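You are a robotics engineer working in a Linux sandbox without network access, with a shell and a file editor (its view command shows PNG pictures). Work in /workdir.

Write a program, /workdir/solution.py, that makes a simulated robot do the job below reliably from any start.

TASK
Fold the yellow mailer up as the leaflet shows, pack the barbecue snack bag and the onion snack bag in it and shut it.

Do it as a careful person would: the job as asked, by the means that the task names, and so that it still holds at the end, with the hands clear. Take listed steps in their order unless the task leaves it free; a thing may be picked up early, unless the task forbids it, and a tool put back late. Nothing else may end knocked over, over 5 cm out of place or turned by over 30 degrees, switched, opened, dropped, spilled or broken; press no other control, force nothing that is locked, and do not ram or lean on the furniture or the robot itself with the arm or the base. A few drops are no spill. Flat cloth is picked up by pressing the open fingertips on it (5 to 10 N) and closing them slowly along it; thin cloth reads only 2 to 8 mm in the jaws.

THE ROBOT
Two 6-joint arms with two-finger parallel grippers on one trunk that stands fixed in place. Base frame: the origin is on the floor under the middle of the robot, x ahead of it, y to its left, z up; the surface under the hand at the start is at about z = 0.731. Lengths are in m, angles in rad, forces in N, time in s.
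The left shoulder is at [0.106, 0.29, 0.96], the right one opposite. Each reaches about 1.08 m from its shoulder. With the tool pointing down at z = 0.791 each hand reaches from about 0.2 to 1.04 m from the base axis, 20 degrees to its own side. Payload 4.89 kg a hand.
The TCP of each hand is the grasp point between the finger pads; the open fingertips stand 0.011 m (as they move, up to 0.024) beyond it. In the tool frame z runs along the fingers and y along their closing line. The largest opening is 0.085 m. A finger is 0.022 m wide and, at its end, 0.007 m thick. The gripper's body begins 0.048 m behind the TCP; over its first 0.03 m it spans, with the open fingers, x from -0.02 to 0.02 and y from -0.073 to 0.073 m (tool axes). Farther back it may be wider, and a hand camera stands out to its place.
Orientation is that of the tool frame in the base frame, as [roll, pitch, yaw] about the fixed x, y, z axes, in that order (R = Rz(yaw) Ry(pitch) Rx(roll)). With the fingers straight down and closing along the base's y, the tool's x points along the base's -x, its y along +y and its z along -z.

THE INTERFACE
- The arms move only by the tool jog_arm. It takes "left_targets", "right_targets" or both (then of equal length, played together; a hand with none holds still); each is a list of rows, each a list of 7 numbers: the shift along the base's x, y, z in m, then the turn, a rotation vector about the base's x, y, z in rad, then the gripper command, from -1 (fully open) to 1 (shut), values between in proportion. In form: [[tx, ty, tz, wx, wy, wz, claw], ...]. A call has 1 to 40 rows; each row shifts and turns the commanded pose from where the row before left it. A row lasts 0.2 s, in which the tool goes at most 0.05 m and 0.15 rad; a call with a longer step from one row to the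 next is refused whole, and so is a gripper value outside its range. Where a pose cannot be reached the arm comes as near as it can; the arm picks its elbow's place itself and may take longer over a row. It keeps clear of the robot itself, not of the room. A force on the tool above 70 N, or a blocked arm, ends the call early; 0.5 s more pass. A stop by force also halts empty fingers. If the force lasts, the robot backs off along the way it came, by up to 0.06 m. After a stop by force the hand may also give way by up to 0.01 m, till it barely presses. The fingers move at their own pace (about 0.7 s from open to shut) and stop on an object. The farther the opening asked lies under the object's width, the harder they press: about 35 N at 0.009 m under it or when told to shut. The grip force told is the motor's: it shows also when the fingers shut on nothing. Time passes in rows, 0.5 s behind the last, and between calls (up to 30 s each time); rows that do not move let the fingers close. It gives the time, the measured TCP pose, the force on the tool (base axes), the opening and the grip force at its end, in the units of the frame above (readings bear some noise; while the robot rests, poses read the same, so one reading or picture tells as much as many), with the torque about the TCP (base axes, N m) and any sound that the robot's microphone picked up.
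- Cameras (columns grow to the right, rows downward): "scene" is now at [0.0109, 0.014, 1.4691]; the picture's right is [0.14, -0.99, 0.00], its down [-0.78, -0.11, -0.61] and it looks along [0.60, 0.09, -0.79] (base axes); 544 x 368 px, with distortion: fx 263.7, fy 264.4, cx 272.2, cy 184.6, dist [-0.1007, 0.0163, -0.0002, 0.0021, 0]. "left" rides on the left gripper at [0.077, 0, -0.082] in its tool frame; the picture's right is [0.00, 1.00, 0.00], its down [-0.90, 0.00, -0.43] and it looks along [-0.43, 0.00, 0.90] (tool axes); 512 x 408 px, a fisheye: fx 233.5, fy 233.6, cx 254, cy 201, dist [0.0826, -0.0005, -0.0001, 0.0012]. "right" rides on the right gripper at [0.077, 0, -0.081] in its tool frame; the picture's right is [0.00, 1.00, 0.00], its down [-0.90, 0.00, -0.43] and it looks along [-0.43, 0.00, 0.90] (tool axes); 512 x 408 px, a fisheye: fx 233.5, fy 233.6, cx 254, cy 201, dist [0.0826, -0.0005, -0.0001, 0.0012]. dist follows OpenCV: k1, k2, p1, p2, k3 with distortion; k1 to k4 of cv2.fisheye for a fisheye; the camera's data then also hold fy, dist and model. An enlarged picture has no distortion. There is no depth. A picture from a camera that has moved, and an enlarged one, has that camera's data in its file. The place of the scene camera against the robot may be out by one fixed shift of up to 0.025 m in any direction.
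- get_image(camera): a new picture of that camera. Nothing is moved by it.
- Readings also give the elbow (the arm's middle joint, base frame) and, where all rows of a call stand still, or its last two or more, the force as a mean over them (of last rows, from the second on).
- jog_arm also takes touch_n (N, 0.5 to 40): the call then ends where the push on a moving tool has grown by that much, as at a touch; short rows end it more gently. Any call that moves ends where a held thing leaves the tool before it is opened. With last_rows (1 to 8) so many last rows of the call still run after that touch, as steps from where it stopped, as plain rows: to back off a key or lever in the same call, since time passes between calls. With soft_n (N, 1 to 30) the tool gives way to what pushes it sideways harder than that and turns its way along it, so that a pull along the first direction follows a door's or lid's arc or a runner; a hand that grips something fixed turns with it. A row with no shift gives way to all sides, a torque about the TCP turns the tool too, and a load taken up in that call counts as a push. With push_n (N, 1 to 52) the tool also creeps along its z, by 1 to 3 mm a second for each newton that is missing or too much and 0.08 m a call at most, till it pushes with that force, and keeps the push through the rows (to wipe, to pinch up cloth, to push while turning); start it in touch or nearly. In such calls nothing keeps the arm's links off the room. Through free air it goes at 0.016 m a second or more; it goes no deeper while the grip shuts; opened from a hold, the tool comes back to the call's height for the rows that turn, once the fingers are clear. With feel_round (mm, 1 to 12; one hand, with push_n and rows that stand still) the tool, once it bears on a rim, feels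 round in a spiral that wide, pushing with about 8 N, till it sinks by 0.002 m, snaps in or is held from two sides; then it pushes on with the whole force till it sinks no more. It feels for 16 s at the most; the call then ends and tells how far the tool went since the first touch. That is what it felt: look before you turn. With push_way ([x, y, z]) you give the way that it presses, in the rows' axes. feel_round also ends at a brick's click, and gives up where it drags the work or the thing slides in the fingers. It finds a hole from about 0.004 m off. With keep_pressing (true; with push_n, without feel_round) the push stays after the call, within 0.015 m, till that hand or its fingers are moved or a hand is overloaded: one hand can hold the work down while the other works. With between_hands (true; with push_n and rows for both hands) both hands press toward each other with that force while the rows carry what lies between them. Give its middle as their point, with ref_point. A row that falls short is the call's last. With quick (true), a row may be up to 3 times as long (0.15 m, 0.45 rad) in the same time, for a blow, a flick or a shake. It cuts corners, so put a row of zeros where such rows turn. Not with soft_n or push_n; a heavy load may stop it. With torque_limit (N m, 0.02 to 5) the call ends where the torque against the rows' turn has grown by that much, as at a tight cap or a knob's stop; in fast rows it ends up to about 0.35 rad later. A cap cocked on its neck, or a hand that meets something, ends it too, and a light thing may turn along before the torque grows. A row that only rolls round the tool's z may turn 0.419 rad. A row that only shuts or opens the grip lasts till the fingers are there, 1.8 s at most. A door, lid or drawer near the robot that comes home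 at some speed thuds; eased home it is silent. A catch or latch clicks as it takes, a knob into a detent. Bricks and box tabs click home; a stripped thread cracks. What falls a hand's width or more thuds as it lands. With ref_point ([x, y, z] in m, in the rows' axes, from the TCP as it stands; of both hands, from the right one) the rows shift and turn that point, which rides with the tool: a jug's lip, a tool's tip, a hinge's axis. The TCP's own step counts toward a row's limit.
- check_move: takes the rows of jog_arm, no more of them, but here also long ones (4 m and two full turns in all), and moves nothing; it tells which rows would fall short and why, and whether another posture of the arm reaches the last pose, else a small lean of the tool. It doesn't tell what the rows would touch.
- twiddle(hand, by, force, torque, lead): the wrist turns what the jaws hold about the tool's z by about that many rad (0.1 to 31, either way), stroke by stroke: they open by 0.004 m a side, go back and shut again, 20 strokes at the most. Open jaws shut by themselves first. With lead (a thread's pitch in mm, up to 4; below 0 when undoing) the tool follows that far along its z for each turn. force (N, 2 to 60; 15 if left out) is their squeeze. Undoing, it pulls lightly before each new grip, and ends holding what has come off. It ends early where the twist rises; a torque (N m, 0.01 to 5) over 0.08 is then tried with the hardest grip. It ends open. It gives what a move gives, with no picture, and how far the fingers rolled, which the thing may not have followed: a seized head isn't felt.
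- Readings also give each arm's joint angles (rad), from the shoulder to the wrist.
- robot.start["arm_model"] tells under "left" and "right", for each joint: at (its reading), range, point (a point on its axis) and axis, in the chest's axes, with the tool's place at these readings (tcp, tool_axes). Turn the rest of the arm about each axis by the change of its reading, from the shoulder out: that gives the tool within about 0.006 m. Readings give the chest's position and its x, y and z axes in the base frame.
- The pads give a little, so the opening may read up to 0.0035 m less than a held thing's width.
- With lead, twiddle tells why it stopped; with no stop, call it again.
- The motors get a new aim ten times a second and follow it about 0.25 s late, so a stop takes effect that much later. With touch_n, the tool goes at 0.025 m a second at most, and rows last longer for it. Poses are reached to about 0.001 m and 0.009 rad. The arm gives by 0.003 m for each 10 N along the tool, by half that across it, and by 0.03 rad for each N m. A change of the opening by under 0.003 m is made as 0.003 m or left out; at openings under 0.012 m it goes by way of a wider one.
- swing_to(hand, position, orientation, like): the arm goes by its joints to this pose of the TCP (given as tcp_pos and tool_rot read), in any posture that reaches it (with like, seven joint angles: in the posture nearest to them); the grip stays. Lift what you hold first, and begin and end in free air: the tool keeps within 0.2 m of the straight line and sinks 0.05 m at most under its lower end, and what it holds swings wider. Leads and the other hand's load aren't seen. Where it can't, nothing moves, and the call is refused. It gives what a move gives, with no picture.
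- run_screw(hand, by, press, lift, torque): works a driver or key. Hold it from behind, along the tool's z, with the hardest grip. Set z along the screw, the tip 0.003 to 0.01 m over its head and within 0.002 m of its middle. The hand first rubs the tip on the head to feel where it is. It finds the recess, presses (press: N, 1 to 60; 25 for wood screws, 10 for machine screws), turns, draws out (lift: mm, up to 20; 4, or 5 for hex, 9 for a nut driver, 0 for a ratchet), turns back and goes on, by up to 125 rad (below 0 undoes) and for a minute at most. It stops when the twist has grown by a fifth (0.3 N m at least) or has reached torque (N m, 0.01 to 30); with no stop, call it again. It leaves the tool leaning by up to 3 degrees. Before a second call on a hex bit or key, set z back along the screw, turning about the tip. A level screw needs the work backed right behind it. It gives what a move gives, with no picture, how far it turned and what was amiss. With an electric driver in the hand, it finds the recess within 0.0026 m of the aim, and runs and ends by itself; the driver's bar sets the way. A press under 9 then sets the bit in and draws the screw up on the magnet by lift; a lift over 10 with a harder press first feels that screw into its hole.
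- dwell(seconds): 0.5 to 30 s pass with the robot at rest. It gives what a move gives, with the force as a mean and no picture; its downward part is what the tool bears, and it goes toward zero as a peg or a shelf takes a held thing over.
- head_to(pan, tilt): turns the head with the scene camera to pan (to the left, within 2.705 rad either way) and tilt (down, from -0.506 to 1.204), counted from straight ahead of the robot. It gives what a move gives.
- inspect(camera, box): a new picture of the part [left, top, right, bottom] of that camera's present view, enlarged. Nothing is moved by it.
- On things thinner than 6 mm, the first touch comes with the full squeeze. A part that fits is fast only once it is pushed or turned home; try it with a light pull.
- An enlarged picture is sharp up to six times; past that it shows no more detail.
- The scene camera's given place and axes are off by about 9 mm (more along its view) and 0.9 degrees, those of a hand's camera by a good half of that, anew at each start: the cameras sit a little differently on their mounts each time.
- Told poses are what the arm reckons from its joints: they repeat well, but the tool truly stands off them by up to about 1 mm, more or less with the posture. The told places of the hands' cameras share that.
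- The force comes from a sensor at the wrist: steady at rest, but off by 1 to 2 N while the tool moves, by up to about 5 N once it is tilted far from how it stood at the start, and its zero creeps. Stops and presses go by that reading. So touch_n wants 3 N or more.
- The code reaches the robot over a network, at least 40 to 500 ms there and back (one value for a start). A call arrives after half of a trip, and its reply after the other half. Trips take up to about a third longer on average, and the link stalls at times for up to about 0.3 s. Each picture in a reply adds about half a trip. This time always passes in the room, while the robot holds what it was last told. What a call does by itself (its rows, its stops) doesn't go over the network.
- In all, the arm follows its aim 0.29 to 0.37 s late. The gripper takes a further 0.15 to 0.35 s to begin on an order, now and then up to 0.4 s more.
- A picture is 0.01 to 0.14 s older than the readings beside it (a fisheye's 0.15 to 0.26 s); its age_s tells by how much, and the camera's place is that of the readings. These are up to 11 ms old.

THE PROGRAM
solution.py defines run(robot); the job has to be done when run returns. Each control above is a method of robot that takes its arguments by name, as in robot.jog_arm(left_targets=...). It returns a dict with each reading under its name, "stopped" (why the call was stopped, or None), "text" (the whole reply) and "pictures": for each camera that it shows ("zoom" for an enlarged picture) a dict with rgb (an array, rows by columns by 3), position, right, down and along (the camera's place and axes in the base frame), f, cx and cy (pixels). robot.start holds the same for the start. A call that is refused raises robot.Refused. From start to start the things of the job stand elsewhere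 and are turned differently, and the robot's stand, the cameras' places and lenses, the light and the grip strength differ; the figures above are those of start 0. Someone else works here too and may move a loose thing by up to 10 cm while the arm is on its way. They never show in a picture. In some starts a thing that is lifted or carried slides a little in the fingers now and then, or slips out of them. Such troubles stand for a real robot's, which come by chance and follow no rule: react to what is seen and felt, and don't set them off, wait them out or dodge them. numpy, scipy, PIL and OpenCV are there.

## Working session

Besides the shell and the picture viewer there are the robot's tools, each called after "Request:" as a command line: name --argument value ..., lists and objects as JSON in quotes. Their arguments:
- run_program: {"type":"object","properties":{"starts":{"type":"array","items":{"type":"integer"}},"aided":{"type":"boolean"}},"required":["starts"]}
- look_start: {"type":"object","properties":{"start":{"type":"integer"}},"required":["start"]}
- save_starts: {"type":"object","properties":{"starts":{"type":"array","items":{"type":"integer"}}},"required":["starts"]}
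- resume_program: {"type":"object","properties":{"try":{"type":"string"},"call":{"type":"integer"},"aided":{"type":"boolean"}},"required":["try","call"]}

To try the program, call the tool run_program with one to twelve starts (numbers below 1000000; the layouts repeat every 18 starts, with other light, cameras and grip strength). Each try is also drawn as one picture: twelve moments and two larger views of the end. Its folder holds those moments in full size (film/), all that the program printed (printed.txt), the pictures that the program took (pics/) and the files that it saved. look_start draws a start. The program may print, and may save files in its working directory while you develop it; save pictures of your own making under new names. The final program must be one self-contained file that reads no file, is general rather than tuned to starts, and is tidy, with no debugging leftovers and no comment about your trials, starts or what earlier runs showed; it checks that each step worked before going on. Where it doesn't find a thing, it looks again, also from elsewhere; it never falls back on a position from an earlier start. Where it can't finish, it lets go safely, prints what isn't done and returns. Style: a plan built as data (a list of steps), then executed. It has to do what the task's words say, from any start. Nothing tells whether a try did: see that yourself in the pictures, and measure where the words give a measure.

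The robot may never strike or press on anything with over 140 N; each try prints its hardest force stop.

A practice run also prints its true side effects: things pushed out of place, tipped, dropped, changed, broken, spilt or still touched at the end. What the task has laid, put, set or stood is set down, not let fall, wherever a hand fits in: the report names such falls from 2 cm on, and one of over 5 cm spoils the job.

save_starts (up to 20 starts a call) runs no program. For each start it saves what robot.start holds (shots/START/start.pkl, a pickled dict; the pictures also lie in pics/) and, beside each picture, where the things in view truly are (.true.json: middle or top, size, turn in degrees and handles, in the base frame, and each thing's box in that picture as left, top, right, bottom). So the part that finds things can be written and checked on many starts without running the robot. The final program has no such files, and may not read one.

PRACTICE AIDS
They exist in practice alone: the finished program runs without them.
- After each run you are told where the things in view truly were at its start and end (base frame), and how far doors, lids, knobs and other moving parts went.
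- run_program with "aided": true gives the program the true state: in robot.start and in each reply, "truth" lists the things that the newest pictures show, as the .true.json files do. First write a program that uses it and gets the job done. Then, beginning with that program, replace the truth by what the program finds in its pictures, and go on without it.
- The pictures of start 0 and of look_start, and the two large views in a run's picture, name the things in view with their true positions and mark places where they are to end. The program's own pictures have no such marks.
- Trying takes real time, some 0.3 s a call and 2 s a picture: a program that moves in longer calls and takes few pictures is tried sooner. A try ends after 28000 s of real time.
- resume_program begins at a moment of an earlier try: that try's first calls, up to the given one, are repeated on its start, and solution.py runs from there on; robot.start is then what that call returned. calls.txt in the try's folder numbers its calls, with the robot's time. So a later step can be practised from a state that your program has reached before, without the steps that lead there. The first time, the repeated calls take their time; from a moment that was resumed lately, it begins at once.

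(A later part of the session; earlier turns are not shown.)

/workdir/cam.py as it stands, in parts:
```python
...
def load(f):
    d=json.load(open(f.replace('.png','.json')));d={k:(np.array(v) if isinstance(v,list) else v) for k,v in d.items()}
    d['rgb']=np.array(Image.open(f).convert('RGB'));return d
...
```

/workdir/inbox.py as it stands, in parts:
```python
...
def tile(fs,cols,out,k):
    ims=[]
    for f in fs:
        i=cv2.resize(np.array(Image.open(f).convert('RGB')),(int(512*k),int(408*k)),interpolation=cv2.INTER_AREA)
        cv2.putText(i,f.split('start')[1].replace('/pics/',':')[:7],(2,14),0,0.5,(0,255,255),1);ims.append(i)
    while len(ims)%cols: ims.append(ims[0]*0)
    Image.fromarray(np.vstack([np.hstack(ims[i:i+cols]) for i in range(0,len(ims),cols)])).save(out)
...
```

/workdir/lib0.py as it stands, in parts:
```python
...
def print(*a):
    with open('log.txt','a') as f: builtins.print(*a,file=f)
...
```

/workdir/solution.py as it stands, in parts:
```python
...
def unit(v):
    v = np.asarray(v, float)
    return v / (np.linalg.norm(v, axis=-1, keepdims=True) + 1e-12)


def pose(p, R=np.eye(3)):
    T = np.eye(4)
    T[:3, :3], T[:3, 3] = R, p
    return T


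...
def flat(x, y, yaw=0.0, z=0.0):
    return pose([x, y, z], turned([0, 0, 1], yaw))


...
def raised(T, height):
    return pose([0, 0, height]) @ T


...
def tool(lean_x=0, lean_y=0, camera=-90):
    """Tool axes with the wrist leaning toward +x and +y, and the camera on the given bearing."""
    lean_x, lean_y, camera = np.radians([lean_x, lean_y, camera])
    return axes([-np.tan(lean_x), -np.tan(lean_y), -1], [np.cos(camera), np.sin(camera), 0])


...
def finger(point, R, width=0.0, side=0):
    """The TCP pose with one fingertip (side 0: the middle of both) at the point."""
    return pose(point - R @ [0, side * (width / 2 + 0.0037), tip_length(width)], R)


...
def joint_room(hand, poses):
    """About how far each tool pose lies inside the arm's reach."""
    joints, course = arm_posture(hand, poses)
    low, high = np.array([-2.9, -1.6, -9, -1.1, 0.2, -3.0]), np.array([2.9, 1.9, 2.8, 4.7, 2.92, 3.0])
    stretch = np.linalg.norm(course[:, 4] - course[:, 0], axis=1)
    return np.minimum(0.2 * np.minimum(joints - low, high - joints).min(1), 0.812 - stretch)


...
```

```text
truly, at the end (base frame, m): yellow mailer middle [0.679, 0.176, 0.729], turned -103.0 degrees; wooden bag holder middle [0.708, -0.265, 0.752], turned 34.0 degrees; yellow mailer left wall top middle [0.697, 0.258, 0.801], turned to 88.2 degrees (shut 90.0, open 0.0); yellow mailer left outer wall middle [0.698, 0.26, 0.766], turned to 89.6 degrees (shut 90.0, open 0.0); yellow mailer left lid wing middle [0.696, 0.252, 0.772], turned to 89.2 degrees (shut 90.0, open 0.0); yellow mailer left front ear middle [0.666, 0.264, 0.764], turned to 89.5 degrees (shut 90.0, open 0.0); yellow mailer left inner wall middle [0.696, 0.255, 0.766], turned to 91.3 degrees (shut 90.0, open 0.0); yellow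 mailer lid middle [0.679, 0.176, 0.799], turned to 91.1 degrees (shut 90.0, open 0.0); bag spout middle [0.79, -0.463, 0.761], turned -102.0 degrees; yellow mailer front wall middle [0.624, 0.188, 0.765], turned to 89.3 degrees (shut 90.0, open 0.0); yellow mailer tuck flap middle [0.626, 0.188, 0.764], turned to 88.6 degrees (shut 90.0, open 0.0); yellow mailer back wall middle [0.733, 0.164, 0.765], turned to 91.1 degrees (shut 90.0, open 0.0); yellow mailer right wall top middle [0.661, 0.094, 0.801], turned to 88.3 degrees (shut 90.0, open 0.0); spacer sleeve middle [0.83, -0.543, 0.796], turned -102.0 degrees; yellow mailer right lid wing middle [0.662, 0.1, 0.772], turned to 89.3 degrees (shut 90.0, open 0.0); yellow mailer right outer wall middle [0.66, 0.092, 0.766], turned to 89.6 degrees (shut 90.0, open 0.0)
truly, parts that move: yellow mailer left front ear turns from 90 (shut) to 0 (open) degrees: -0 at the start, -27.7 to 147.5 on the way, 89.5 at the end; yellow mailer left outer wall turns from 90 (shut) to 0 (open) degrees: -0 at the start, -0 to 90.3 on the way, 89.6 at the end; yellow mailer left wall top turns from 90 (shut) to 0 (open) degrees: 0 at the start, 0 to 103.9 on the way, 88.2 at the end; yellow mailer front wall turns from 90 (shut) to 0 (open) degrees: 0 at the start, 0 to 149.6 on the way, 89.3 at the end; yellow mailer left inner wall turns from 90 (shut) to 0 (open) degrees: 0 at the start, 0 to 104.5 on the way, 91.3 at the end; yellow mailer right lid wing turns from 90 (shut) to 0 (open) degrees: 0 at the start, -0.1 to 152.8 on the way, 89.3 at the end; yellow mailer left back ear turns from 90 (shut) to 0 (open) degrees: 0 at the start, -13.5 to 151.2 on the way, 89.5 at the end; yellow mailer right back ear turns from 90 (shut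) to 0 (open) degrees: 0 at the start, -13.5 to 150.5 on the way, 89.5 at the end
The mailer is folded up, packed and shut.

start 226: the program ran to its end; ended at 892 s after 394 calls; force stops 0; side effects: none; picture: runs/091_start226/film.png
truly, at the start (base frame, m): yellow mailer middle [0.619, 0.138, 0.736], turned 148.0 degrees; barbecue snack bag middle [0.681, -0.176, 0.802], turned 123.0 degrees; yellow mailer inside top [0.617, 0.134, 0.737], turned 148.0 degrees; onion snack bag middle [0.625, -0.211, 0.802], turned 123.0 degrees; wooden bag holder middle [0.653, -0.194, 0.759], turned 123.0 degrees; bag spout middle [0.8, -0.33, 0.768], turned -88.0 degrees; yellow mailer front wall middle [0.668, 0.215, 0.736], turned to 0.0 degrees (shut 90.0, open 0.0); yellow mailer right front ear middle [0.575, 0.272, 0.736], turned to -0.0 degrees (shut 90.0, open 0.0); yellow mailer left front ear middle [0.759, 0.157, 0.736], turned to -0.0 degrees (shut 90.0, open 0.0); spacer sleeve middle [0.858, -0.398, 0.803], turned -88.0 degrees; yellow mailer left lid wing middle [0.611, -0.073, 0.736], turned to 0.0 degrees (shut 90.0, open 0.0); yellow mailer right outer wall middle [0.516, 0.203, 0.736], turned to -0.0 degrees (shut 90.0, open 0.0); yellow mailer right wall top middle [0.483, 0.223, 0.736], turned to -0.0 degrees (shut 90.0, open 0.0); yellow mailer tuck flap middle [0.475, -0.092, 0.736], turned to -0.0 degrees (shut 90.0, open 0.0); mailer leaflet middle [1.02, 0.243, 0.868], turned -85.0 degrees; yellow mailer left back ear middle [0.663, 0.004, 0.736], turned to 0.0 degrees (shut 90.0, open 0.0)
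truly, at the end (base frame, m): wooden bag holder middle [0.653, -0.194, 0.759], turned 123.0 degrees; yellow mailer left wall top middle [0.635, 0.305, 0.808], turned to 88.6 degrees (shut 90.0, open 0.0); yellow mailer left lid wing middle [0.633, 0.3, 0.779], turned to 89.2 degrees (shut 90.0, open 0.0); yellow mailer left outer wall middle [0.636, 0.307, 0.773], turned to 89.6 degrees (shut 90.0, open 0.0); yellow mailer left inner wall middle [0.634, 0.303, 0.773], turned to 90.9 degrees (shut 90.0, open 0.0); yellow mailer right wall top middle [0.567, 0.152, 0.808], turned to 88.3 degrees (shut 90.0, open 0.0); yellow mailer front wall middle [0.549, 0.251, 0.772], turned to 89.3 degrees (shut 90.0, open 0.0); yellow mailer tuck flap middle [0.551, 0.251, 0.771], turned to 88.6 degrees (shut 90.0, open 0.0); yellow mailer right outer wall middle [0.566, 0.15, 0.773], turned to 89.6 degrees (shut 90.0, open 0.0); yellow mailer lid middle [0.601, 0.229, 0.806], turned to 91.1 degrees (shut 90.0, open 0.0); yellow mailer right lid wing middle [0.57, 0.157, 0.779], turned to 89.3 degrees (shut 90.0, open 0.0); yellow mailer right inner wall middle [0.568, 0.155, 0.773], turned to 91.1 degrees (shut 90.0, open 0.0); yellow mailer right front ear middle [0.539, 0.165, 0.771], turned to 89.5 degrees (shut 90.0, open 0.0); bag spout middle [0.8, -0.33, 0.768], turned -88.0 degrees; yellow mailer back wall middle [0.652, 0.206, 0.772], turned to 91.1 degrees (shut 90.0, open 0.0)
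truly, parts that move: yellow mailer front wall turns from 90 (shut) to 0 (open) degrees: 0 at the start, 0 to 149.7 on the way, 89.3 at the end; yellow mailer right front ear turns from 90 (shut) to 0 (open) degrees: -0 at the start, -27.7 to 140.8 on the way, 89.5 at the end; yellow mailer left front ear turns from 90 (shut) to 0 (open) degrees: -0 at the start, -27.7 to 148.9 on the way, 89.5 at the end; yellow mailer left lid wing turns from 90 (shut) to 0 (open) degrees: 0 at the start, -0.2 to 158.3 on the way, 89.2 at the end; yellow mailer right outer wall turns from 90 (shut) to 0 (open) degrees: -0 at the start, -0 to 90.3 on the way, 89.6 at the end; yellow mailer right wall top turns from 90 (shut) to 0 (open) degrees: -0 at the start, -0 to 95.7 on the way, 88.3 at the end; yellow mailer tuck flap turns from 90 (shut) to 0 (open) degrees: -0 at the start, -0 to 115.2 on the way, 88.6 at the end; yellow mailer left back ear turns from 90 (shut) to 0 (open) degrees: 0 at the start, -12.5 to 150.2 on the way, 89.5 at the end
The mailer is folded up, packed and shut.

start 227: the program ran to its end; ended at 814 s after 368 calls; force stops 0; side effects: none; picture: runs/091_start227/film.png
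truly, at the start (base frame, m): yellow mailer middle [0.587, 0.275, 0.733], turned -106.0 degrees; barbecue snack bag middle [0.64, -0.125, 0.799], turned 136.0 degrees; yellow mailer inside top [0.59, 0.274, 0.734], turned -106.0 degrees; onion snack bag middle [0.594, -0.173, 0.799], turned 136.0 degrees; yellow mailer front wall middle [0.499, 0.301, 0.733], turned to 0.0 degrees (shut 90.0, open 0.0); yellow mailer left front ear middle [0.531, 0.404, 0.733], turned to -0.0 degrees (shut 90.0, open 0.0); yellow mailer left outer wall middle [0.621, 0.392, 0.733], turned to -0.0 degrees (shut 90.0, open 0.0); yellow mailer left wall top middle [0.632, 0.428, 0.733], turned to 0.0 degrees (shut 90.0, open 0.0); yellow mailer right front ear middle [0.469, 0.196, 0.733], turned to -0.0 degrees (shut 90.0, open 0.0); wooden bag holder middle [0.617, -0.149, 0.756], turned 136.0 degrees; yellow mailer back wall middle [0.675, 0.249, 0.733], turned to -0.0 degrees (shut 90.0, open 0.0); yellow mailer left inner wall middle [0.643, 0.465, 0.733], turned to 0.0 degrees (shut 90.0, open 0.0); yellow mailer left back ear middle [0.704, 0.353, 0.733], turned to 0.0 degrees (shut 90.0, open 0.0); yellow mailer right outer wall middle [0.552, 0.158, 0.733], turned to -0.0 degrees (shut 90.0, open 0.0); yellow mailer right wall top middle [0.541, 0.121, 0.733], turned to 0.0 degrees (shut 90.0, open 0.0); yellow mailer right back ear middle [0.642, 0.145, 0.733], turned to 0.0 degrees (shut 90.0, open 0.0)
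truly, at the end (base frame, m): wooden bag holder middle [0.617, -0.149, 0.756], turned 136.0 degrees; yellow mailer right wall top middle [0.534, 0.164, 0.805], turned to 89.4 degrees (shut 90.0, open 0.0); yellow mailer left wall top middle [0.586, 0.323, 0.805], turned to 88.4 degrees (shut 90.0, open 0.0); yellow mailer right outer wall middle [0.533, 0.162, 0.77], turned to 89.6 degrees (shut 90.0, open 0.0); yellow mailer right lid wing middle [0.536, 0.17, 0.776], turned to 89.3 degrees (shut 90.0, open 0.0); yellow mailer left lid wing middle [0.585, 0.318, 0.776], turned to 89.2 degrees (shut 90.0, open 0.0); yellow mailer left outer wall middle [0.587, 0.326, 0.77], turned to 89.6 degrees (shut 90.0, open 0.0); yellow mailer right inner wall middle [0.535, 0.167, 0.77], turned to 90.1 degrees (shut 90.0, open 0.0); yellow mailer left inner wall middle [0.585, 0.321, 0.77], turned to 91.0 degrees (shut 90.0, open 0.0); yellow mailer right front ear middle [0.504, 0.174, 0.768], turned to 89.5 degrees (shut 90.0, open 0.0); yellow mailer front wall middle [0.506, 0.261, 0.769], turned to 89.3 degrees (shut 90.0, open 0.0); yellow mailer tuck flap middle [0.508, 0.261, 0.768], turned to 88.6 degrees (shut 90.0, open 0.0); yellow mailer lid middle [0.56, 0.244, 0.803], turned to 91.1 degrees (shut 90.0, open 0.0); yellow mailer back wall middle [0.612, 0.227, 0.769], turned to 91.1 degrees (shut 90.0, open 0.0); bag spout middle [0.809, -0.27, 0.765], turned -83.0 degrees
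truly, parts that move: yellow mailer front wall turns from 90 (shut) to 0 (open) degrees: 0 at the start, 0 to 149.9 on the way, 89.3 at the end; yellow mailer left front ear turns from 90 (shut) to 0 (open) degrees: -0 at the start, -27.7 to 147.3 on the way, 89.5 at the end; yellow mailer left outer wall turns from 90 (shut) to 0 (open) degrees: -0 at the start, -0 to 90.3 on the way, 89.6 at the end; yellow mailer left wall top turns from 90 (shut) to 0 (open) degrees: 0 at the start, 0 to 104.1 on the way, 88.4 at the end; yellow mailer right front ear turns from 90 (shut) to 0 (open) degrees: -0 at the start, -27.7 to 148.7 on the way, 89.5 at the end; yellow mailer back wall turns from 90 (shut) to 0 (open) degrees: -0 at the start, -0 to 146.9 on the way, 91.1 at the end; yellow mailer left inner wall turns from 90 (shut) to 0 (open) degrees: 0 at the start, 0 to 101.8 on the way, 91 at the end; yellow mailer left back ear turns from 90 (shut) to 0 (open) degrees: 0 at the start, -13 to 153.1 on the way, 89.5 at the end
The mailer is folded up, packed and shut.

start 228: the program ran to its end; ended at 766 s after 385 calls; force stops 0; side effects: none; picture: runs/091_start228/film.png
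truly, at the start (base frame, m): yellow mailer middle [0.679, -0.007, 0.734], turned -142.0 degrees; barbecue snack bag middle [0.609, -0.357, 0.8], turned 64.0 degrees; yellow mailer inside top [0.681, -0.011, 0.735], turned -142.0 degrees; onion snack bag middle [0.55, -0.328, 0.8], turned 64.0 degrees; yellow mailer front wall middle [0.623, 0.065, 0.734], turned to 0.0 degrees (shut 90.0, open 0.0); yellow mailer right front ear middle [0.538, -0.002, 0.734], turned to -0.0 degrees (shut 90.0, open 0.0); wooden bag holder middle [0.579, -0.342, 0.757], turned 64.0 degrees; yellow mailer left front ear middle [0.709, 0.13, 0.734], turned to -0.0 degrees (shut 90.0, open 0.0); bag spout middle [0.716, -0.564, 0.766], turned -103.0 degrees; yellow mailer right outer wall middle [0.582, -0.082, 0.734], turned to -0.0 degrees (shut 90.0, open 0.0); yellow mailer right wall top middle [0.552, -0.105, 0.734], turned to 0.0 degrees (shut 90.0, open 0.0); yellow mailer left outer wall middle [0.775, 0.067, 0.734], turned to -0.0 degrees (shut 90.0, open 0.0); yellow mailer right lid wing middle [0.708, -0.216, 0.734], turned to 0.0 degrees (shut 90.0, open 0.0); spacer sleeve middle [0.754, -0.645, 0.8], turned -103.0 degrees; yellow mailer right inner wall middle [0.522, -0.128, 0.734], turned to 0.0 degrees (shut 90.0, open 0.0); yellow mailer left wall top middle [0.806, 0.091, 0.734], turned to 0.0 degrees (shut 90.0, open 0.0)
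truly, at the end (base frame, m): yellow mailer middle [0.644, 0.171, 0.734], turned -88.0 degrees; wooden bag holder middle [0.579, -0.342, 0.757], turned 64.0 degrees; yellow mailer left wall top middle [0.641, 0.254, 0.806], turned to 89.3 degrees (shut 90.0, open 0.0); yellow mailer left outer wall middle [0.641, 0.257, 0.77], turned to 89.6 degrees (shut 90.0, open 0.0); yellow mailer left lid wing middle [0.641, 0.248, 0.777], turned to 89.2 degrees (shut 90.0, open 0.0); yellow mailer left inner wall middle [0.641, 0.251, 0.771], turned to 90.1 degrees (shut 90.0, open 0.0); yellow mailer left front ear middle [0.609, 0.253, 0.769], turned to 89.5 degrees (shut 90.0, open 0.0); yellow mailer lid middle [0.644, 0.171, 0.804], turned to 91.1 degrees (shut 90.0, open 0.0); yellow mailer back wall middle [0.7, 0.173, 0.77], turned to 91.1 degrees (shut 90.0, open 0.0); yellow mailer tuck flap middle [0.59, 0.168, 0.769], turned to 88.6 degrees (shut 90.0, open 0.0); yellow mailer front wall middle [0.588, 0.168, 0.77], turned to 89.3 degrees (shut 90.0, open 0.0); bag spout middle [0.716, -0.564, 0.766], turned -103.0 degrees; yellow mailer right wall top middle [0.648, 0.087, 0.806], turned to 88.6 degrees (shut 90.0, open 0.0); yellow mailer right lid wing middle [0.648, 0.093, 0.777], turned to 89.3 degrees (shut 90.0, open 0.0); yellow mailer right front ear middle [0.616, 0.086, 0.769], turned to 89.5 degrees (shut 90.0, open 0.0); yellow mailer right inner wall middle [0.648, 0.09, 0.771], turned to 90.8 degrees (shut 90.0, open 0.0)
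truly, parts that move: yellow mailer front wall turns from 90 (shut) to 0 (open) degrees: 0 at the start, 0 to 149.6 on the way, 89.3 at the end; yellow mailer right front ear turns from 90 (shut) to 0 (open) degrees: -0 at the start, -27.7 to 148.4 on the way, 89.5 at the end; yellow mailer left front ear turns from 90 (shut) to 0 (open) degrees: -0 at the start, -27.7 to 149 on the way, 89.5 at the end; yellow mailer right outer wall turns from 90 (shut) to 0 (open) degrees: -0 at the start, -0 to 90.3 on the way, 89.6 at the end; yellow mailer right wall top turns from 90 (shut) to 0 (open) degrees: 0 at the start, 0 to 104 on the way, 88.6 at the end; yellow mailer left outer wall turns from 90 (shut) to 0 (open) degrees: -0 at the start, -0 to 90.3 on the way, 89.6 at the end; yellow mailer right lid wing turns from 90 (shut) to 0 (open) degrees: 0 at the start, -0.3 to 153.4 on the way, 89.3 at the end; yellow mailer right inner wall turns from 90 (shut) to 0 (open) degrees: 0 at the start, 0 to 106.5 on the way, 90.8 at the end
The mailer is folded up, packed and shut.

start 229: the program ran to its end; ended at 786 s after 375 calls; force stops 0; side effects: none; picture: runs/091_start229/film.png
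truly, at the start (base frame, m): yellow mailer middle [0.649, 0.031, 0.734], turned -105.0 degrees; barbecue snack bag middle [0.675, -0.269, 0.799], turned 85.0 degrees; yellow mailer inside top [0.653, 0.03, 0.735], turned -105.0 degrees; onion snack bag middle [0.609, -0.263, 0.799], turned 85.0 degrees; yellow mailer left wall top middle [0.689, 0.186, 0.734], turned to 0.0 degrees (shut 90.0, open 0.0); yellow mailer left inner wall middle [0.699, 0.222, 0.734], turned to 0.0 degrees (shut 90.0, open 0.0); yellow mailer left outer wall middle [0.68, 0.149, 0.734], turned to -0.0 degrees (shut 90.0, open 0.0); bag spout middle [0.771, -0.448, 0.766], turned -96.0 degrees; yellow mailer left front ear middle [0.589, 0.158, 0.734], turned to -0.0 degrees (shut 90.0, open 0.0); yellow mailer left back ear middle [0.764, 0.113, 0.734], turned to 0.0 degrees (shut 90.0, open 0.0); spacer sleeve middle [0.818, -0.523, 0.8], turned -96.0 degrees; wooden bag holder middle [0.642, -0.266, 0.757], turned 85.0 degrees; yellow mailer front wall middle [0.561, 0.054, 0.734], turned to 0.0 degrees (shut 90.0, open 0.0); yellow mailer back wall middle [0.738, 0.008, 0.734], turned to -0.0 degrees (shut 90.0, open 0.0); yellow mailer left lid wing middle [0.853, 0.086, 0.734], turned to 0.0 degrees (shut 90.0, open 0.0); ring arm middle [0.724, -0.641, 0.741], turned -6.0 degrees
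truly, at the end (base frame, m): yellow mailer middle [0.624, 0.133, 0.734], turned -114.0 degrees; wooden bag holder middle [0.642, -0.266, 0.757], turned 85.0 degrees; yellow mailer left wall top middle [0.658, 0.21, 0.806], turned to 89.1 degrees (shut 90.0, open 0.0); yellow mailer left front ear middle [0.629, 0.222, 0.768], turned to 89.5 degrees (shut 90.0, open 0.0); yellow mailer left outer wall middle [0.659, 0.212, 0.77], turned to 89.6 degrees (shut 90.0, open 0.0); yellow mailer left lid wing middle [0.656, 0.204, 0.776], turned to 89.2 degrees (shut 90.0, open 0.0); yellow mailer left inner wall middle [0.657, 0.207, 0.77], turned to 90.3 degrees (shut 90.0, open 0.0); yellow mailer right wall top middle [0.59, 0.057, 0.806], turned to 88.4 degrees (shut 90.0, open 0.0); yellow mailer right outer wall middle [0.589, 0.055, 0.77], turned to 89.6 degrees (shut 90.0, open 0.0); yellow mailer right lid wing middle [0.593, 0.062, 0.776], turned to 89.3 degrees (shut 90.0, open 0.0); yellow mailer lid middle [0.624, 0.133, 0.804], turned to 91.1 degrees (shut 90.0, open 0.0); yellow mailer right inner wall middle [0.591, 0.059, 0.77], turned to 91.0 degrees (shut 90.0, open 0.0); yellow mailer front wall middle [0.573, 0.156, 0.769], turned to 89.3 degrees (shut 90.0, open 0.0); yellow mailer tuck flap middle [0.574, 0.155, 0.769], turned to 88.6 degrees (shut 90.0, open 0.0); yellow mailer right front ear middle [0.562, 0.07, 0.768], turned to 89.5 degrees (shut 90.0, open 0.0); bag spout middle [0.771, -0.448, 0.766], turned -96.0 degrees
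truly, parts that move: yellow mailer left wall top turns from 90 (shut) to 0 (open) degrees: 0 at the start, 0 to 103.9 on the way, 89.1 at the end; yellow mailer left inner wall turns from 90 (shut) to 0 (open) degrees: 0 at the start, 0 to 105 on the way, 90.3 at the end; yellow mailer left outer wall turns from 90 (shut) to 0 (open) degrees: -0 at the start, -0 to 90.3 on the way, 89.6 at the end; yellow mailer left front ear turns from 90 (shut) to 0 (open) degrees: -0 at the start, -27.7 to 148.2 on the way, 89.5 at the end; yellow mailer left back ear turns from 90 (shut) to 0 (open) degrees: 0 at the start, -12.3 to 155.6 on the way, 89.5 at the end; yellow mailer front wall turns from 90 (shut) to 0 (open) degrees: 0 at the start, 0 to 150 on the way, 89.3 at the end; yellow mailer back wall turns from 90 (shut) to 0 (open) degrees: -0 at the start, -0 to 146.6 on the way, 91.1 at the end; yellow mailer left lid wing turns from 90 (shut) to 0 (open) degrees: 0 at the start, -0.1 to 159.5 on the way, 89.2 at the end
The mailer is folded up, packed and shut.

start 230: the program ran to its end; ended at 923 s after 392 calls; force stops 0; side effects: none; picture: runs/091_start230/film.png
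truly, at the start (base frame, m): yellow mailer middle [0.515, 0.271, 0.727], turned -100.0 degrees; barbecue snack bag middle [0.529, -0.093, 0.793], turned -10.0 degrees; yellow mailer inside top [0.519, 0.271, 0.728], turned -100.0 degrees; onion snack bag middle [0.541, -0.028, 0.793], turned -10.0 degrees; wooden bag holder middle [0.535, -0.061, 0.75], turned -10.0 degrees; bag spout middle [0.735, -0.201, 0.759], turned -81.0 degrees; yellow mailer right inner wall middle [0.48, 0.077, 0.727], turned to 0.0 degrees (shut 90.0, open 0.0); yellow mailer right wall top middle [0.487, 0.114, 0.727], turned to 0.0 degrees (shut 90.0, open 0.0); yellow mailer left wall top middle [0.544, 0.429, 0.727], turned to 0.0 degrees (shut 90.0, open 0.0); yellow mailer right back ear middle [0.585, 0.149, 0.727], turned to 0.0 degrees (shut 90.0, open 0.0); yellow mailer left back ear middle [0.623, 0.362, 0.727], turned to 0.0 degrees (shut 90.0, open 0.0); yellow mailer left outer wall middle [0.537, 0.392, 0.727], turned to -0.0 degrees (shut 90.0, open 0.0); yellow mailer left inner wall middle [0.55, 0.466, 0.727], turned to 0.0 degrees (shut 90.0, open 0.0); spacer sleeve middle [0.8, -0.261, 0.794], turned -81.0 degrees; yellow mailer right outer wall middle [0.494, 0.151, 0.727], turned to -0.0 degrees (shut 90.0, open 0.0); yellow mailer right lid wing middle [0.677, 0.136, 0.727], turned to 0.0 degrees (shut 90.0, open 0.0)
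truly, at the end (base frame, m): wooden bag holder middle [0.535, -0.061, 0.75], turned -10.0 degrees; yellow mailer right wall top middle [0.48, 0.165, 0.799], turned to 89.3 degrees (shut 90.0, open 0.0); yellow mailer left wall top middle [0.53, 0.324, 0.799], turned to 90.6 degrees (shut 90.0, open 0.0); yellow mailer right outer wall middle [0.479, 0.162, 0.763], turned to 89.6 degrees (shut 90.0, open 0.0); yellow mailer left front ear middle [0.5, 0.334, 0.762], turned to 89.5 degrees (shut 90.0, open 0.0); yellow mailer right lid wing middle [0.482, 0.17, 0.77], turned to 89.3 degrees (shut 90.0, open 0.0); yellow mailer right inner wall middle [0.48, 0.167, 0.764], turned to 90.1 degrees (shut 90.0, open 0.0); yellow mailer right front ear middle [0.45, 0.174, 0.762], turned to 89.5 degrees (shut 90.0, open 0.0); yellow mailer left lid wing middle [0.529, 0.318, 0.77], turned to 89.2 degrees (shut 90.0, open 0.0); yellow mailer left outer wall middle [0.531, 0.326, 0.763], turned to 89.6 degrees (shut 90.0, open 0.0); yellow mailer left inner wall middle [0.53, 0.321, 0.764], turned to 88.8 degrees (shut 90.0, open 0.0); yellow mailer front wall middle [0.451, 0.262, 0.763], turned to 89.3 degrees (shut 90.0, open 0.0); yellow mailer tuck flap middle [0.453, 0.261, 0.762], turned to 88.6 degrees (shut 90.0, open 0.0); yellow mailer lid middle [0.505, 0.244, 0.797], turned to 91.1 degrees (shut 90.0, open 0.0); yellow mailer back wall middle [0.558, 0.228, 0.763], turned to 91.1 degrees (shut 90.0, open 0.0); spacer sleeve middle [0.8, -0.261, 0.794], turned -81.0 degrees
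truly, parts that move: yellow mailer right inner wall turns from 90 (shut) to 0 (open) degrees: 0 at the start, 0 to 104 on the way, 90.1 at the end; yellow mailer right wall top turns from 90 (shut) to 0 (open) degrees: 0 at the start, 0 to 103.9 on the way, 89.3 at the end; yellow mailer left wall top turns from 90 (shut) to 0 (open) degrees: 0 at the start, 0 to 104.1 on the way, 90.6 at the end; yellow mailer right back ear turns from 90 (shut) to 0 (open) degrees: 0 at the start, -14.3 to 152.5 on the way, 89.5 at the end; yellow mailer left back ear turns from 90 (shut) to 0 (open) degrees: 0 at the start, -14.3 to 154.6 on the way, 89.5 at the end; yellow mailer left outer wall turns from 90 (shut) to 0 (open) degrees: -0 at the start, -0 to 90.3 on the way, 89.6 at the end; yellow mailer left inner wall turns from 90 (shut) to 0 (open) degrees: 0 at the start, 0 to 95.3 on the way, 88.8 at the end; yellow mailer right outer wall turns from 90 (shut) to 0 (open) degrees: -0 at the start, -0 to 90.3 on the way, 89.6 at the end
The mailer is folded up, packed and shut.

start 231: the program ran to its end; ended at 757 s after 371 calls; force stops 0; side effects: none; picture: runs/091_start231/film.png
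truly, at the start (base frame, m): yellow mailer middle [0.639, 0.017, 0.73], turned -149.0 degrees; barbecue snack bag middle [0.455, -0.348, 0.796], turned -156.0 degrees; yellow mailer inside top [0.641, 0.013, 0.731], turned -149.0 degrees; onion snack bag middle [0.483, -0.408, 0.796], turned -156.0 degrees; yellow mailer front wall middle [0.591, 0.095, 0.73], turned to 0.0 degrees (shut 90.0, open 0.0); bag spout middle [0.636, -0.582, 0.762], turned -105.0 degrees; yellow mailer left front ear middle [0.684, 0.15, 0.73], turned to -0.0 degrees (shut 90.0, open 0.0); yellow mailer left outer wall middle [0.743, 0.08, 0.73], turned to -0.0 degrees (shut 90.0, open 0.0); spacer sleeve middle [0.671, -0.664, 0.797], turned -105.0 degrees; yellow mailer left wall top middle [0.776, 0.1, 0.73], turned to 0.0 degrees (shut 90.0, open 0.0); yellow mailer right front ear middle [0.499, 0.038, 0.73], turned to -0.0 degrees (shut 90.0, open 0.0); wooden bag holder middle [0.469, -0.378, 0.753], turned -156.0 degrees; yellow mailer back wall middle [0.687, -0.062, 0.73], turned to -0.0 degrees (shut 90.0, open 0.0); yellow mailer right outer wall middle [0.534, -0.047, 0.73], turned to -0.0 degrees (shut 90.0, open 0.0); yellow mailer left inner wall middle [0.808, 0.12, 0.73], turned to 0.0 degrees (shut 90.0, open 0.0); yellow mailer left back ear middle [0.778, -0.004, 0.73], turned to 0.0 degrees (shut 90.0, open 0.0)
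truly, at the end (base frame, m): yellow mailer middle [0.586, 0.154, 0.73], turned -89.0 degrees; wooden bag holder middle [0.469, -0.378, 0.753], turned -156.0 degrees; yellow mailer left wall top middle [0.584, 0.238, 0.802], turned to 89.1 degrees (shut 90.0, open 0.0); yellow mailer left outer wall middle [0.584, 0.24, 0.766], turned to 89.6 degrees (shut 90.0, open 0.0); yellow mailer left lid wing middle [0.585, 0.232, 0.773], turned to 89.2 degrees (shut 90.0, open 0.0); yellow mailer left inner wall middle [0.584, 0.235, 0.767], turned to 90.3 degrees (shut 90.0, open 0.0); yellow mailer left front ear middle [0.553, 0.237, 0.765], turned to 89.5 degrees (shut 90.0, open 0.0); yellow mailer lid middle [0.586, 0.154, 0.8], turned to 91.1 degrees (shut 90.0, open 0.0); yellow mailer back wall middle [0.642, 0.155, 0.766], turned to 91.1 degrees (shut 90.0, open 0.0); yellow mailer tuck flap middle [0.532, 0.153, 0.765], turned to 88.6 degrees (shut 90.0, open 0.0); yellow mailer front wall middle [0.53, 0.153, 0.766], turned to 89.3 degrees (shut 90.0, open 0.0); bag spout middle [0.636, -0.582, 0.762], turned -105.0 degrees; yellow mailer right wall top middle [0.588, 0.07, 0.802], turned to 88.3 degrees (shut 90.0, open 0.0); yellow mailer right front ear middle [0.557, 0.07, 0.765], turned to 89.5 degrees (shut 90.0, open 0.0); yellow mailer right lid wing middle [0.589, 0.076, 0.773], turned to 89.3 degrees (shut 90.0, open 0.0); yellow mailer right outer wall middle [0.588, 0.068, 0.766], turned to 89.6 degrees (shut 90.0, open 0.0)
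truly, parts that move: yellow mailer front wall turns from 90 (shut) to 0 (open) degrees: 0 at the start, 0 to 150.3 on the way, 89.3 at the end; yellow mailer left front ear turns from 90 (shut) to 0 (open) degrees: -0 at the start, -27.7 to 145.6 on the way, 89.5 at the end; yellow mailer left outer wall turns from 90 (shut) to 0 (open) degrees: -0 at the start, -0 to 90.3 on the way, 89.6 at the end; yellow mailer left wall top turns from 90 (shut) to 0 (open) degrees: 0 at the start, 0 to 104.1 on the way, 89.1 at the end; yellow mailer right front ear turns from 90 (shut) to 0 (open) degrees: -0 at the start, -27.7 to 143 on the way, 89.5 at the end; yellow mailer back wall turns from 90 (shut) to 0 (open) degrees: -0 at the start, -0 to 146.9 on the way, 91.1 at the end; yellow mailer right outer wall turns from 90 (shut) to 0 (open) degrees: -0 at the start, -0 to 90.3 on the way, 89.6 at the end; yellow mailer left inner wall turns from 90 (shut) to 0 (open) degrees: 0 at the start, 0 to 94.8 on the way, 90.3 at the end
The mailer is folded up, packed and shut.
```

```bash
cd /workdir && cat inbox.py; python3 inbox.py 091; ls runs/091_start224/pics | wc -l; ls runs/091_start224/pics | sed -n 60,140p | grep png | tr '\n' ' '
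```

```text
import sys,glob,numpy as np,cv2
from PIL import Image
def tile(fs,cols,out,k):
    ims=[]
    for f in fs:
        i=cv2.resize(np.array(Image.open(f).convert('RGB')),(int(512*k),int(408*k)),interpolation=cv2.INTER_AREA)
        cv2.putText(i,f.split('start')[1].replace('/pics/',':')[:7],(2,14),0,0.5,(0,255,255),1);ims.append(i)
    while len(ims)%cols: ims.append(ims[0]*0)
    Image.fromarray(np.vstack([np.hstack(ims[i:i+cols]) for i in range(0,len(ims),cols)])).save(out)
if __name__=='__main__':
    tile([sorted(glob.glob(d+'/pics/*right.png'))[-5] for d in sorted(glob.glob(f'runs/{sys.argv[1]}_*'))],4,'pics/inbox.png',0.62)
270
116_right.png 120_zoom.png 128_zoom.png 130_zoom.png 136_zoom.png 145_zoom.png 146_left.png 147_right.png 151_zoom.png 156_zoom.png 166_zoom.png 167_left.png 168_right.png 171_zoom.png 179_zoom.png 181_zoom.png 187_zoom.png 196_zoom.png 197_left.png 198_right.png 202_zoom.png 209_zoom.png 211_zoom.png 217_zoom.png 226_zoom.png 227_left.png 228_right.png 231_zoom.png 239_zoom.png 241_zoom.png 246_zoom.png 272_zoom.png 273_left.png 274_right.png 277_zoom.png 283_zoom.png 307_zoom.png 308_left.png 309_right.png 312_zoom.png 320_zoom.png 
```

View /workdir/runs/091_start224/film.png

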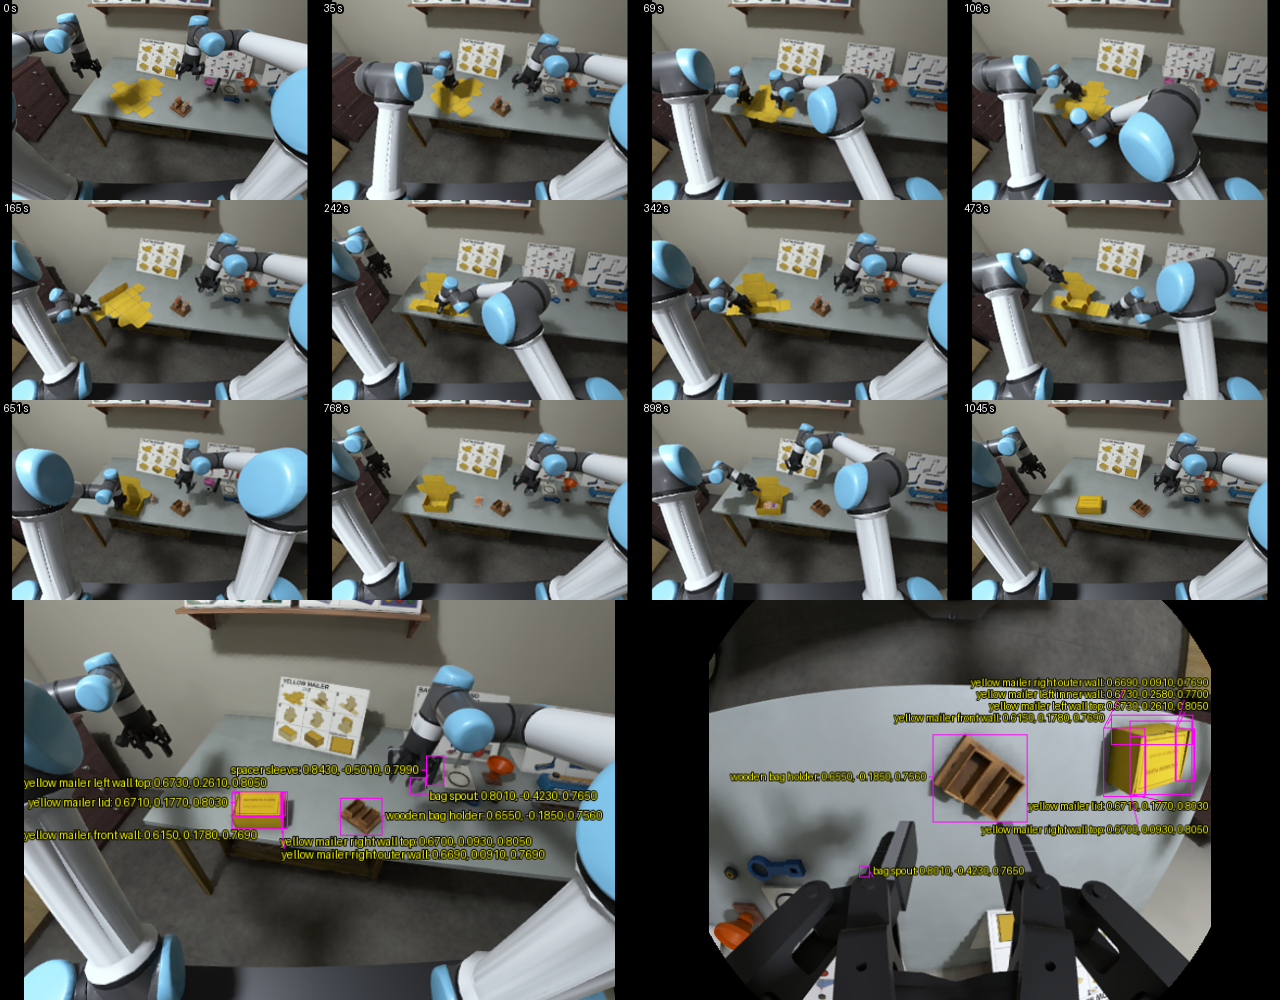

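View /workdir/pics/inbox.png

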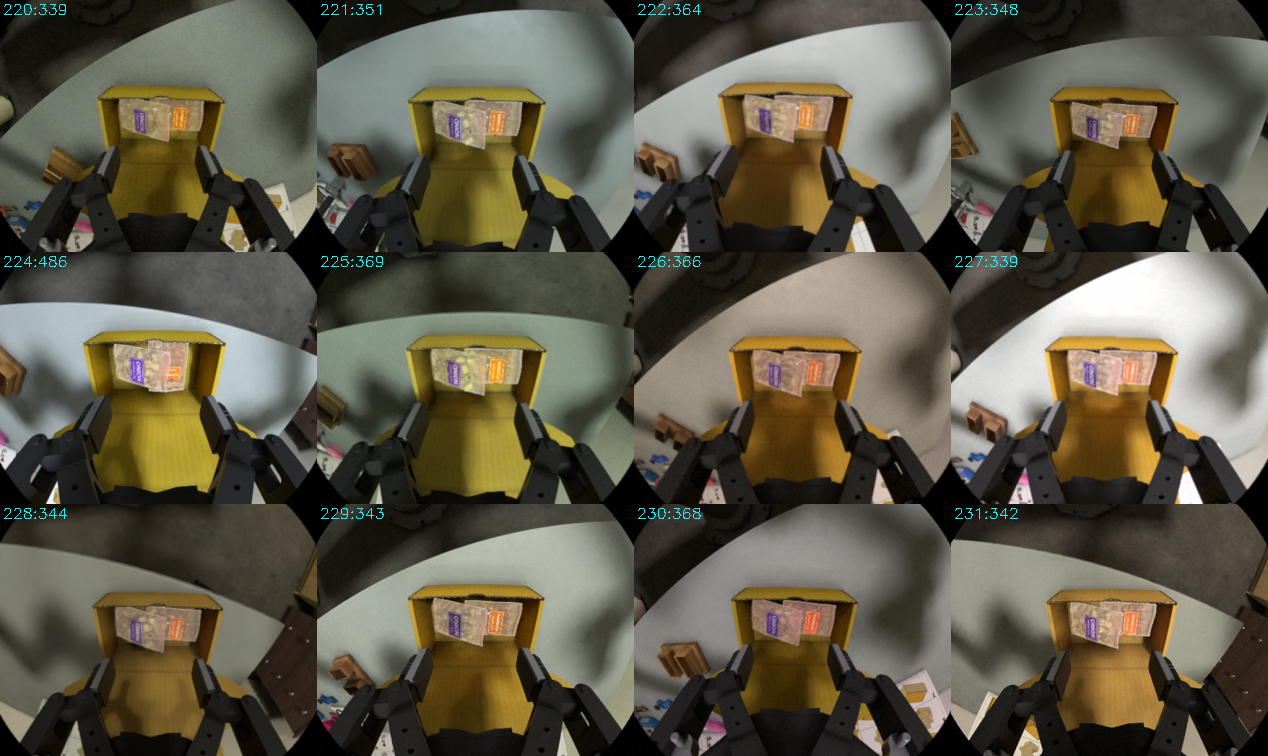

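```bash
cd /workdir && python3 - <<'E'
import glob
from inbox import tile
fs=[f for f in sorted(glob.glob('runs/091_start224/pics/*right.png')) if 320<int(f.split('/')[-1][:3])<450]
print(len(fs));tile(fs,4,'pics/s224.png',0.62)
E
sed -n 322,420p runs/091_start224/calls.txt | cut -c1-110 | grep -v -e get_image -e inspect -e dwell | head -70
```

```text
14
323 676.7 s jog_arm
324 679.0 s jog_arm
325 680.8 s jog_arm
326 682.7 s jog_arm
327 684.0 s jog_arm
328 688.6 s jog_arm
331 692.1 s jog_arm
333 694.0 s jog_arm
338 699.0 s jog_arm
339 704.1 s jog_arm
340 705.5 s jog_arm
341 707.0 s jog_arm
342 708.5 s jog_arm
343 709.9 s jog_arm
344 711.3 s jog_arm
345 714.8 s jog_arm
346 720.4 s jog_arm
348 722.3 s jog_arm
349 724.5 s jog_arm
350 727.6 s jog_arm
351 729.6 s jog_arm
352 730.9 s jog_arm
353 736.0 s jog_arm
355 739.8 s jog_arm
359 746.1 s jog_arm
360 747.9 s jog_arm
364 754.0 s jog_arm
366 755.8 s jog_arm
367 757.8 s jog_arm
368 760.1 s jog_arm
369 762.1 s jog_arm
370 763.4 s jog_arm
371 767.7 s jog_arm
374 771.2 s jog_arm
376 773.4 s jog_arm
381 777.4 s jog_arm
382 783.1 s jog_arm
383 784.9 s jog_arm
384 786.5 s jog_arm
385 788.9 s jog_arm
386 790.5 s jog_arm
387 793.0 s jog_arm
388 795.7 s jog_arm
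389 799.0 s jog_arm
390 803.6 s jog_arm
392 805.5 s jog_arm
393 807.7 s jog_arm
394 810.0 s jog_arm
395 812.0 s jog_arm
396 813.3 s jog_arm
397 817.6 s jog_arm
399 820.4 s jog_arm
403 824.4 s jog_arm
404 826.4 s jog_arm
405 831.4 s jog_arm
406 833.3 s jog_arm
407 835.9 s jog_arm
408 837.0 s jog_arm
412 843.2 s jog_arm
413 844.9 s jog_arm
414 846.7 s jog_arm
418 849.9 s jog_arm
419 853.0 s jog_arm
420 855.7 s jog_arm
```

View /workdir/pics/s224.png

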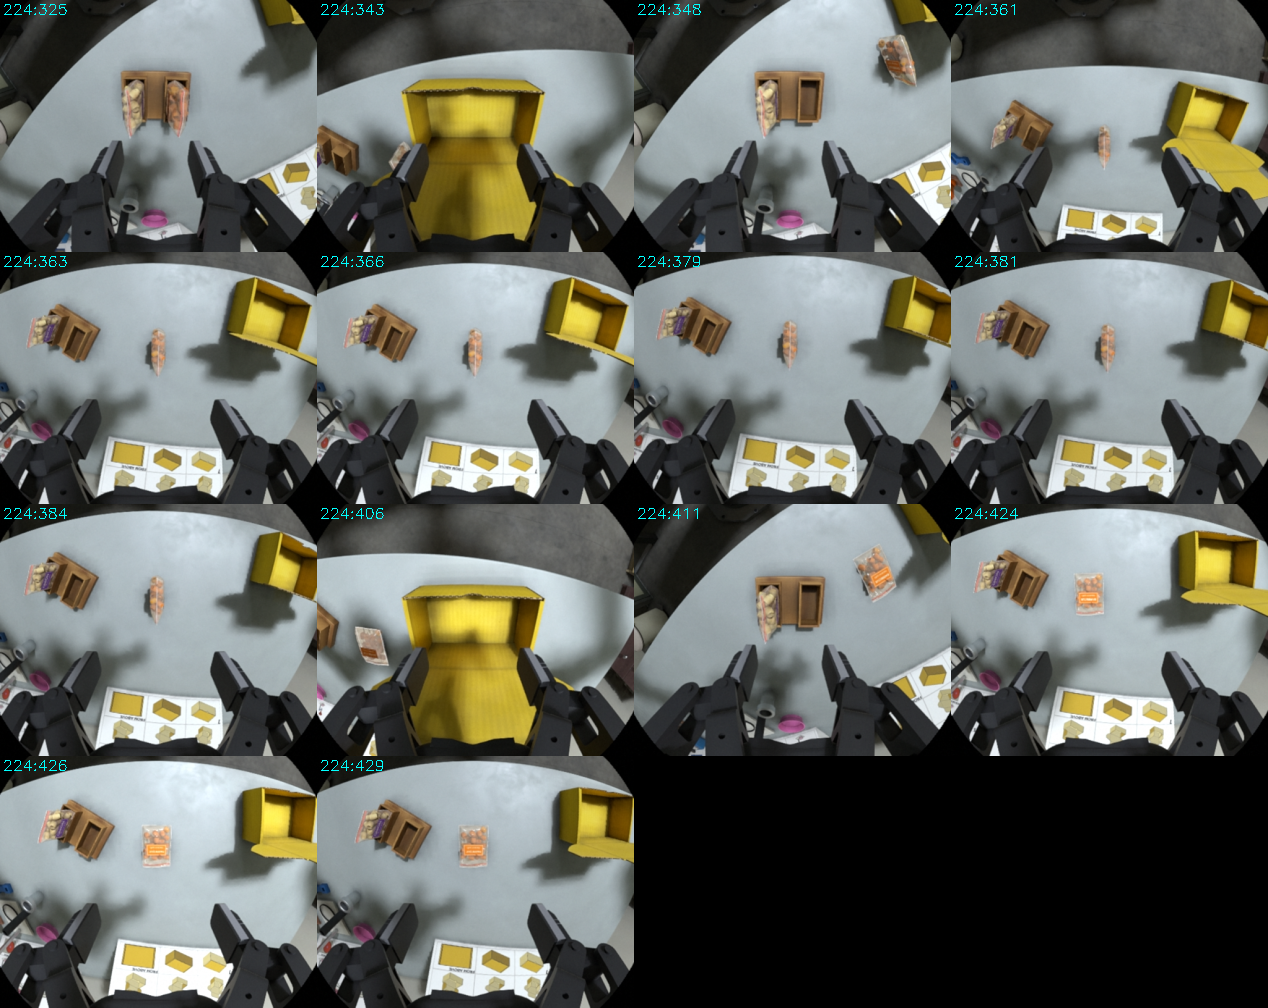

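```bash
cd /workdir && cat runs/091_start224/pics/384_right.json | head -c 600; echo; cat runs/091_start224/pics/429_right.json | head -c 200; echo; python3 - <<'E'
import glob,json,numpy as np
exec(open('solution.py').read())
np.set_printoptions(precision=3,suppress=True)
for n in (384,429):
    j=json.load(open(f'runs/091_start224/pics/{n}_right.json'))
    r=np.array(j['right']);z=np.array([0,0,-1.]);x=np.cross(r,z)
    p=np.array(j['position'])-0.077*x+0.081*z;print(n,p)
    if n==384: mid=np.array([p[0],p[1],0.745])
tab=flat(0,0,-100)
lean=14*unit(mid-[0.655,-0.185,0.733])@tab[:3,:2]
for L in (lean,(0,0)):
  low=finger(mid,tab[:3,:3]@tool(*L))
  for w in (-0.065,0,0.065):
    print(L,w,[round(float(joint_room('right',(pose(w*tab[:3,0])@raised(low,h))[None])[0]),3) for h in (0,0.04,0.11,0.16,0.2)])
E
```

```text
{"position": [0.6551, 0.0268, 1.0729], "right": [0.1825, 0.9833, 0.0013], "down": [0.8873, -0.1652, 0.4305], "along": [0.4235, -0.0774, -0.9026], "f": 233.5, "cx": 254.0, "cy": 201.0, "fy": 233.6, "dist": [0.0826, -0.0005, -0.0001, 0.0012], "model": "fisheye", "age_s": 0.25}
{"position": [0.6548, -0.0121, 1.0734], "right": [0.1846, 0.9828, -0.001], "down": [0.8897, -0.1666, 0.4251], "along": [0.4176, -0.0793, -0.9052], "f": 233.5, "cx": 254.0, "cy": 201.0, "fy": 233.6, "d
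384 [0.731 0.013 0.992]
429 [ 0.73  -0.026  0.992]
[-13.722   2.661] -0.065 [0.02, 0.016, 0.004, -0.008, -0.02]
[-13.722   2.661] 0 [0.068, 0.063, 0.051, 0.038, 0.026]
[-13.722   2.661] 0.065 [0.113, 0.109, 0.096, 0.082, 0.069]
(0, 0) -0.065 [0.077, 0.073, 0.061, 0.049, 0.037]
(0, 0) 0 [0.123, 0.119, 0.106, 0.093, 0.081]
(0, 0) 0.065 [0.166, 0.162, 0.149, 0.135, 0.121]
```

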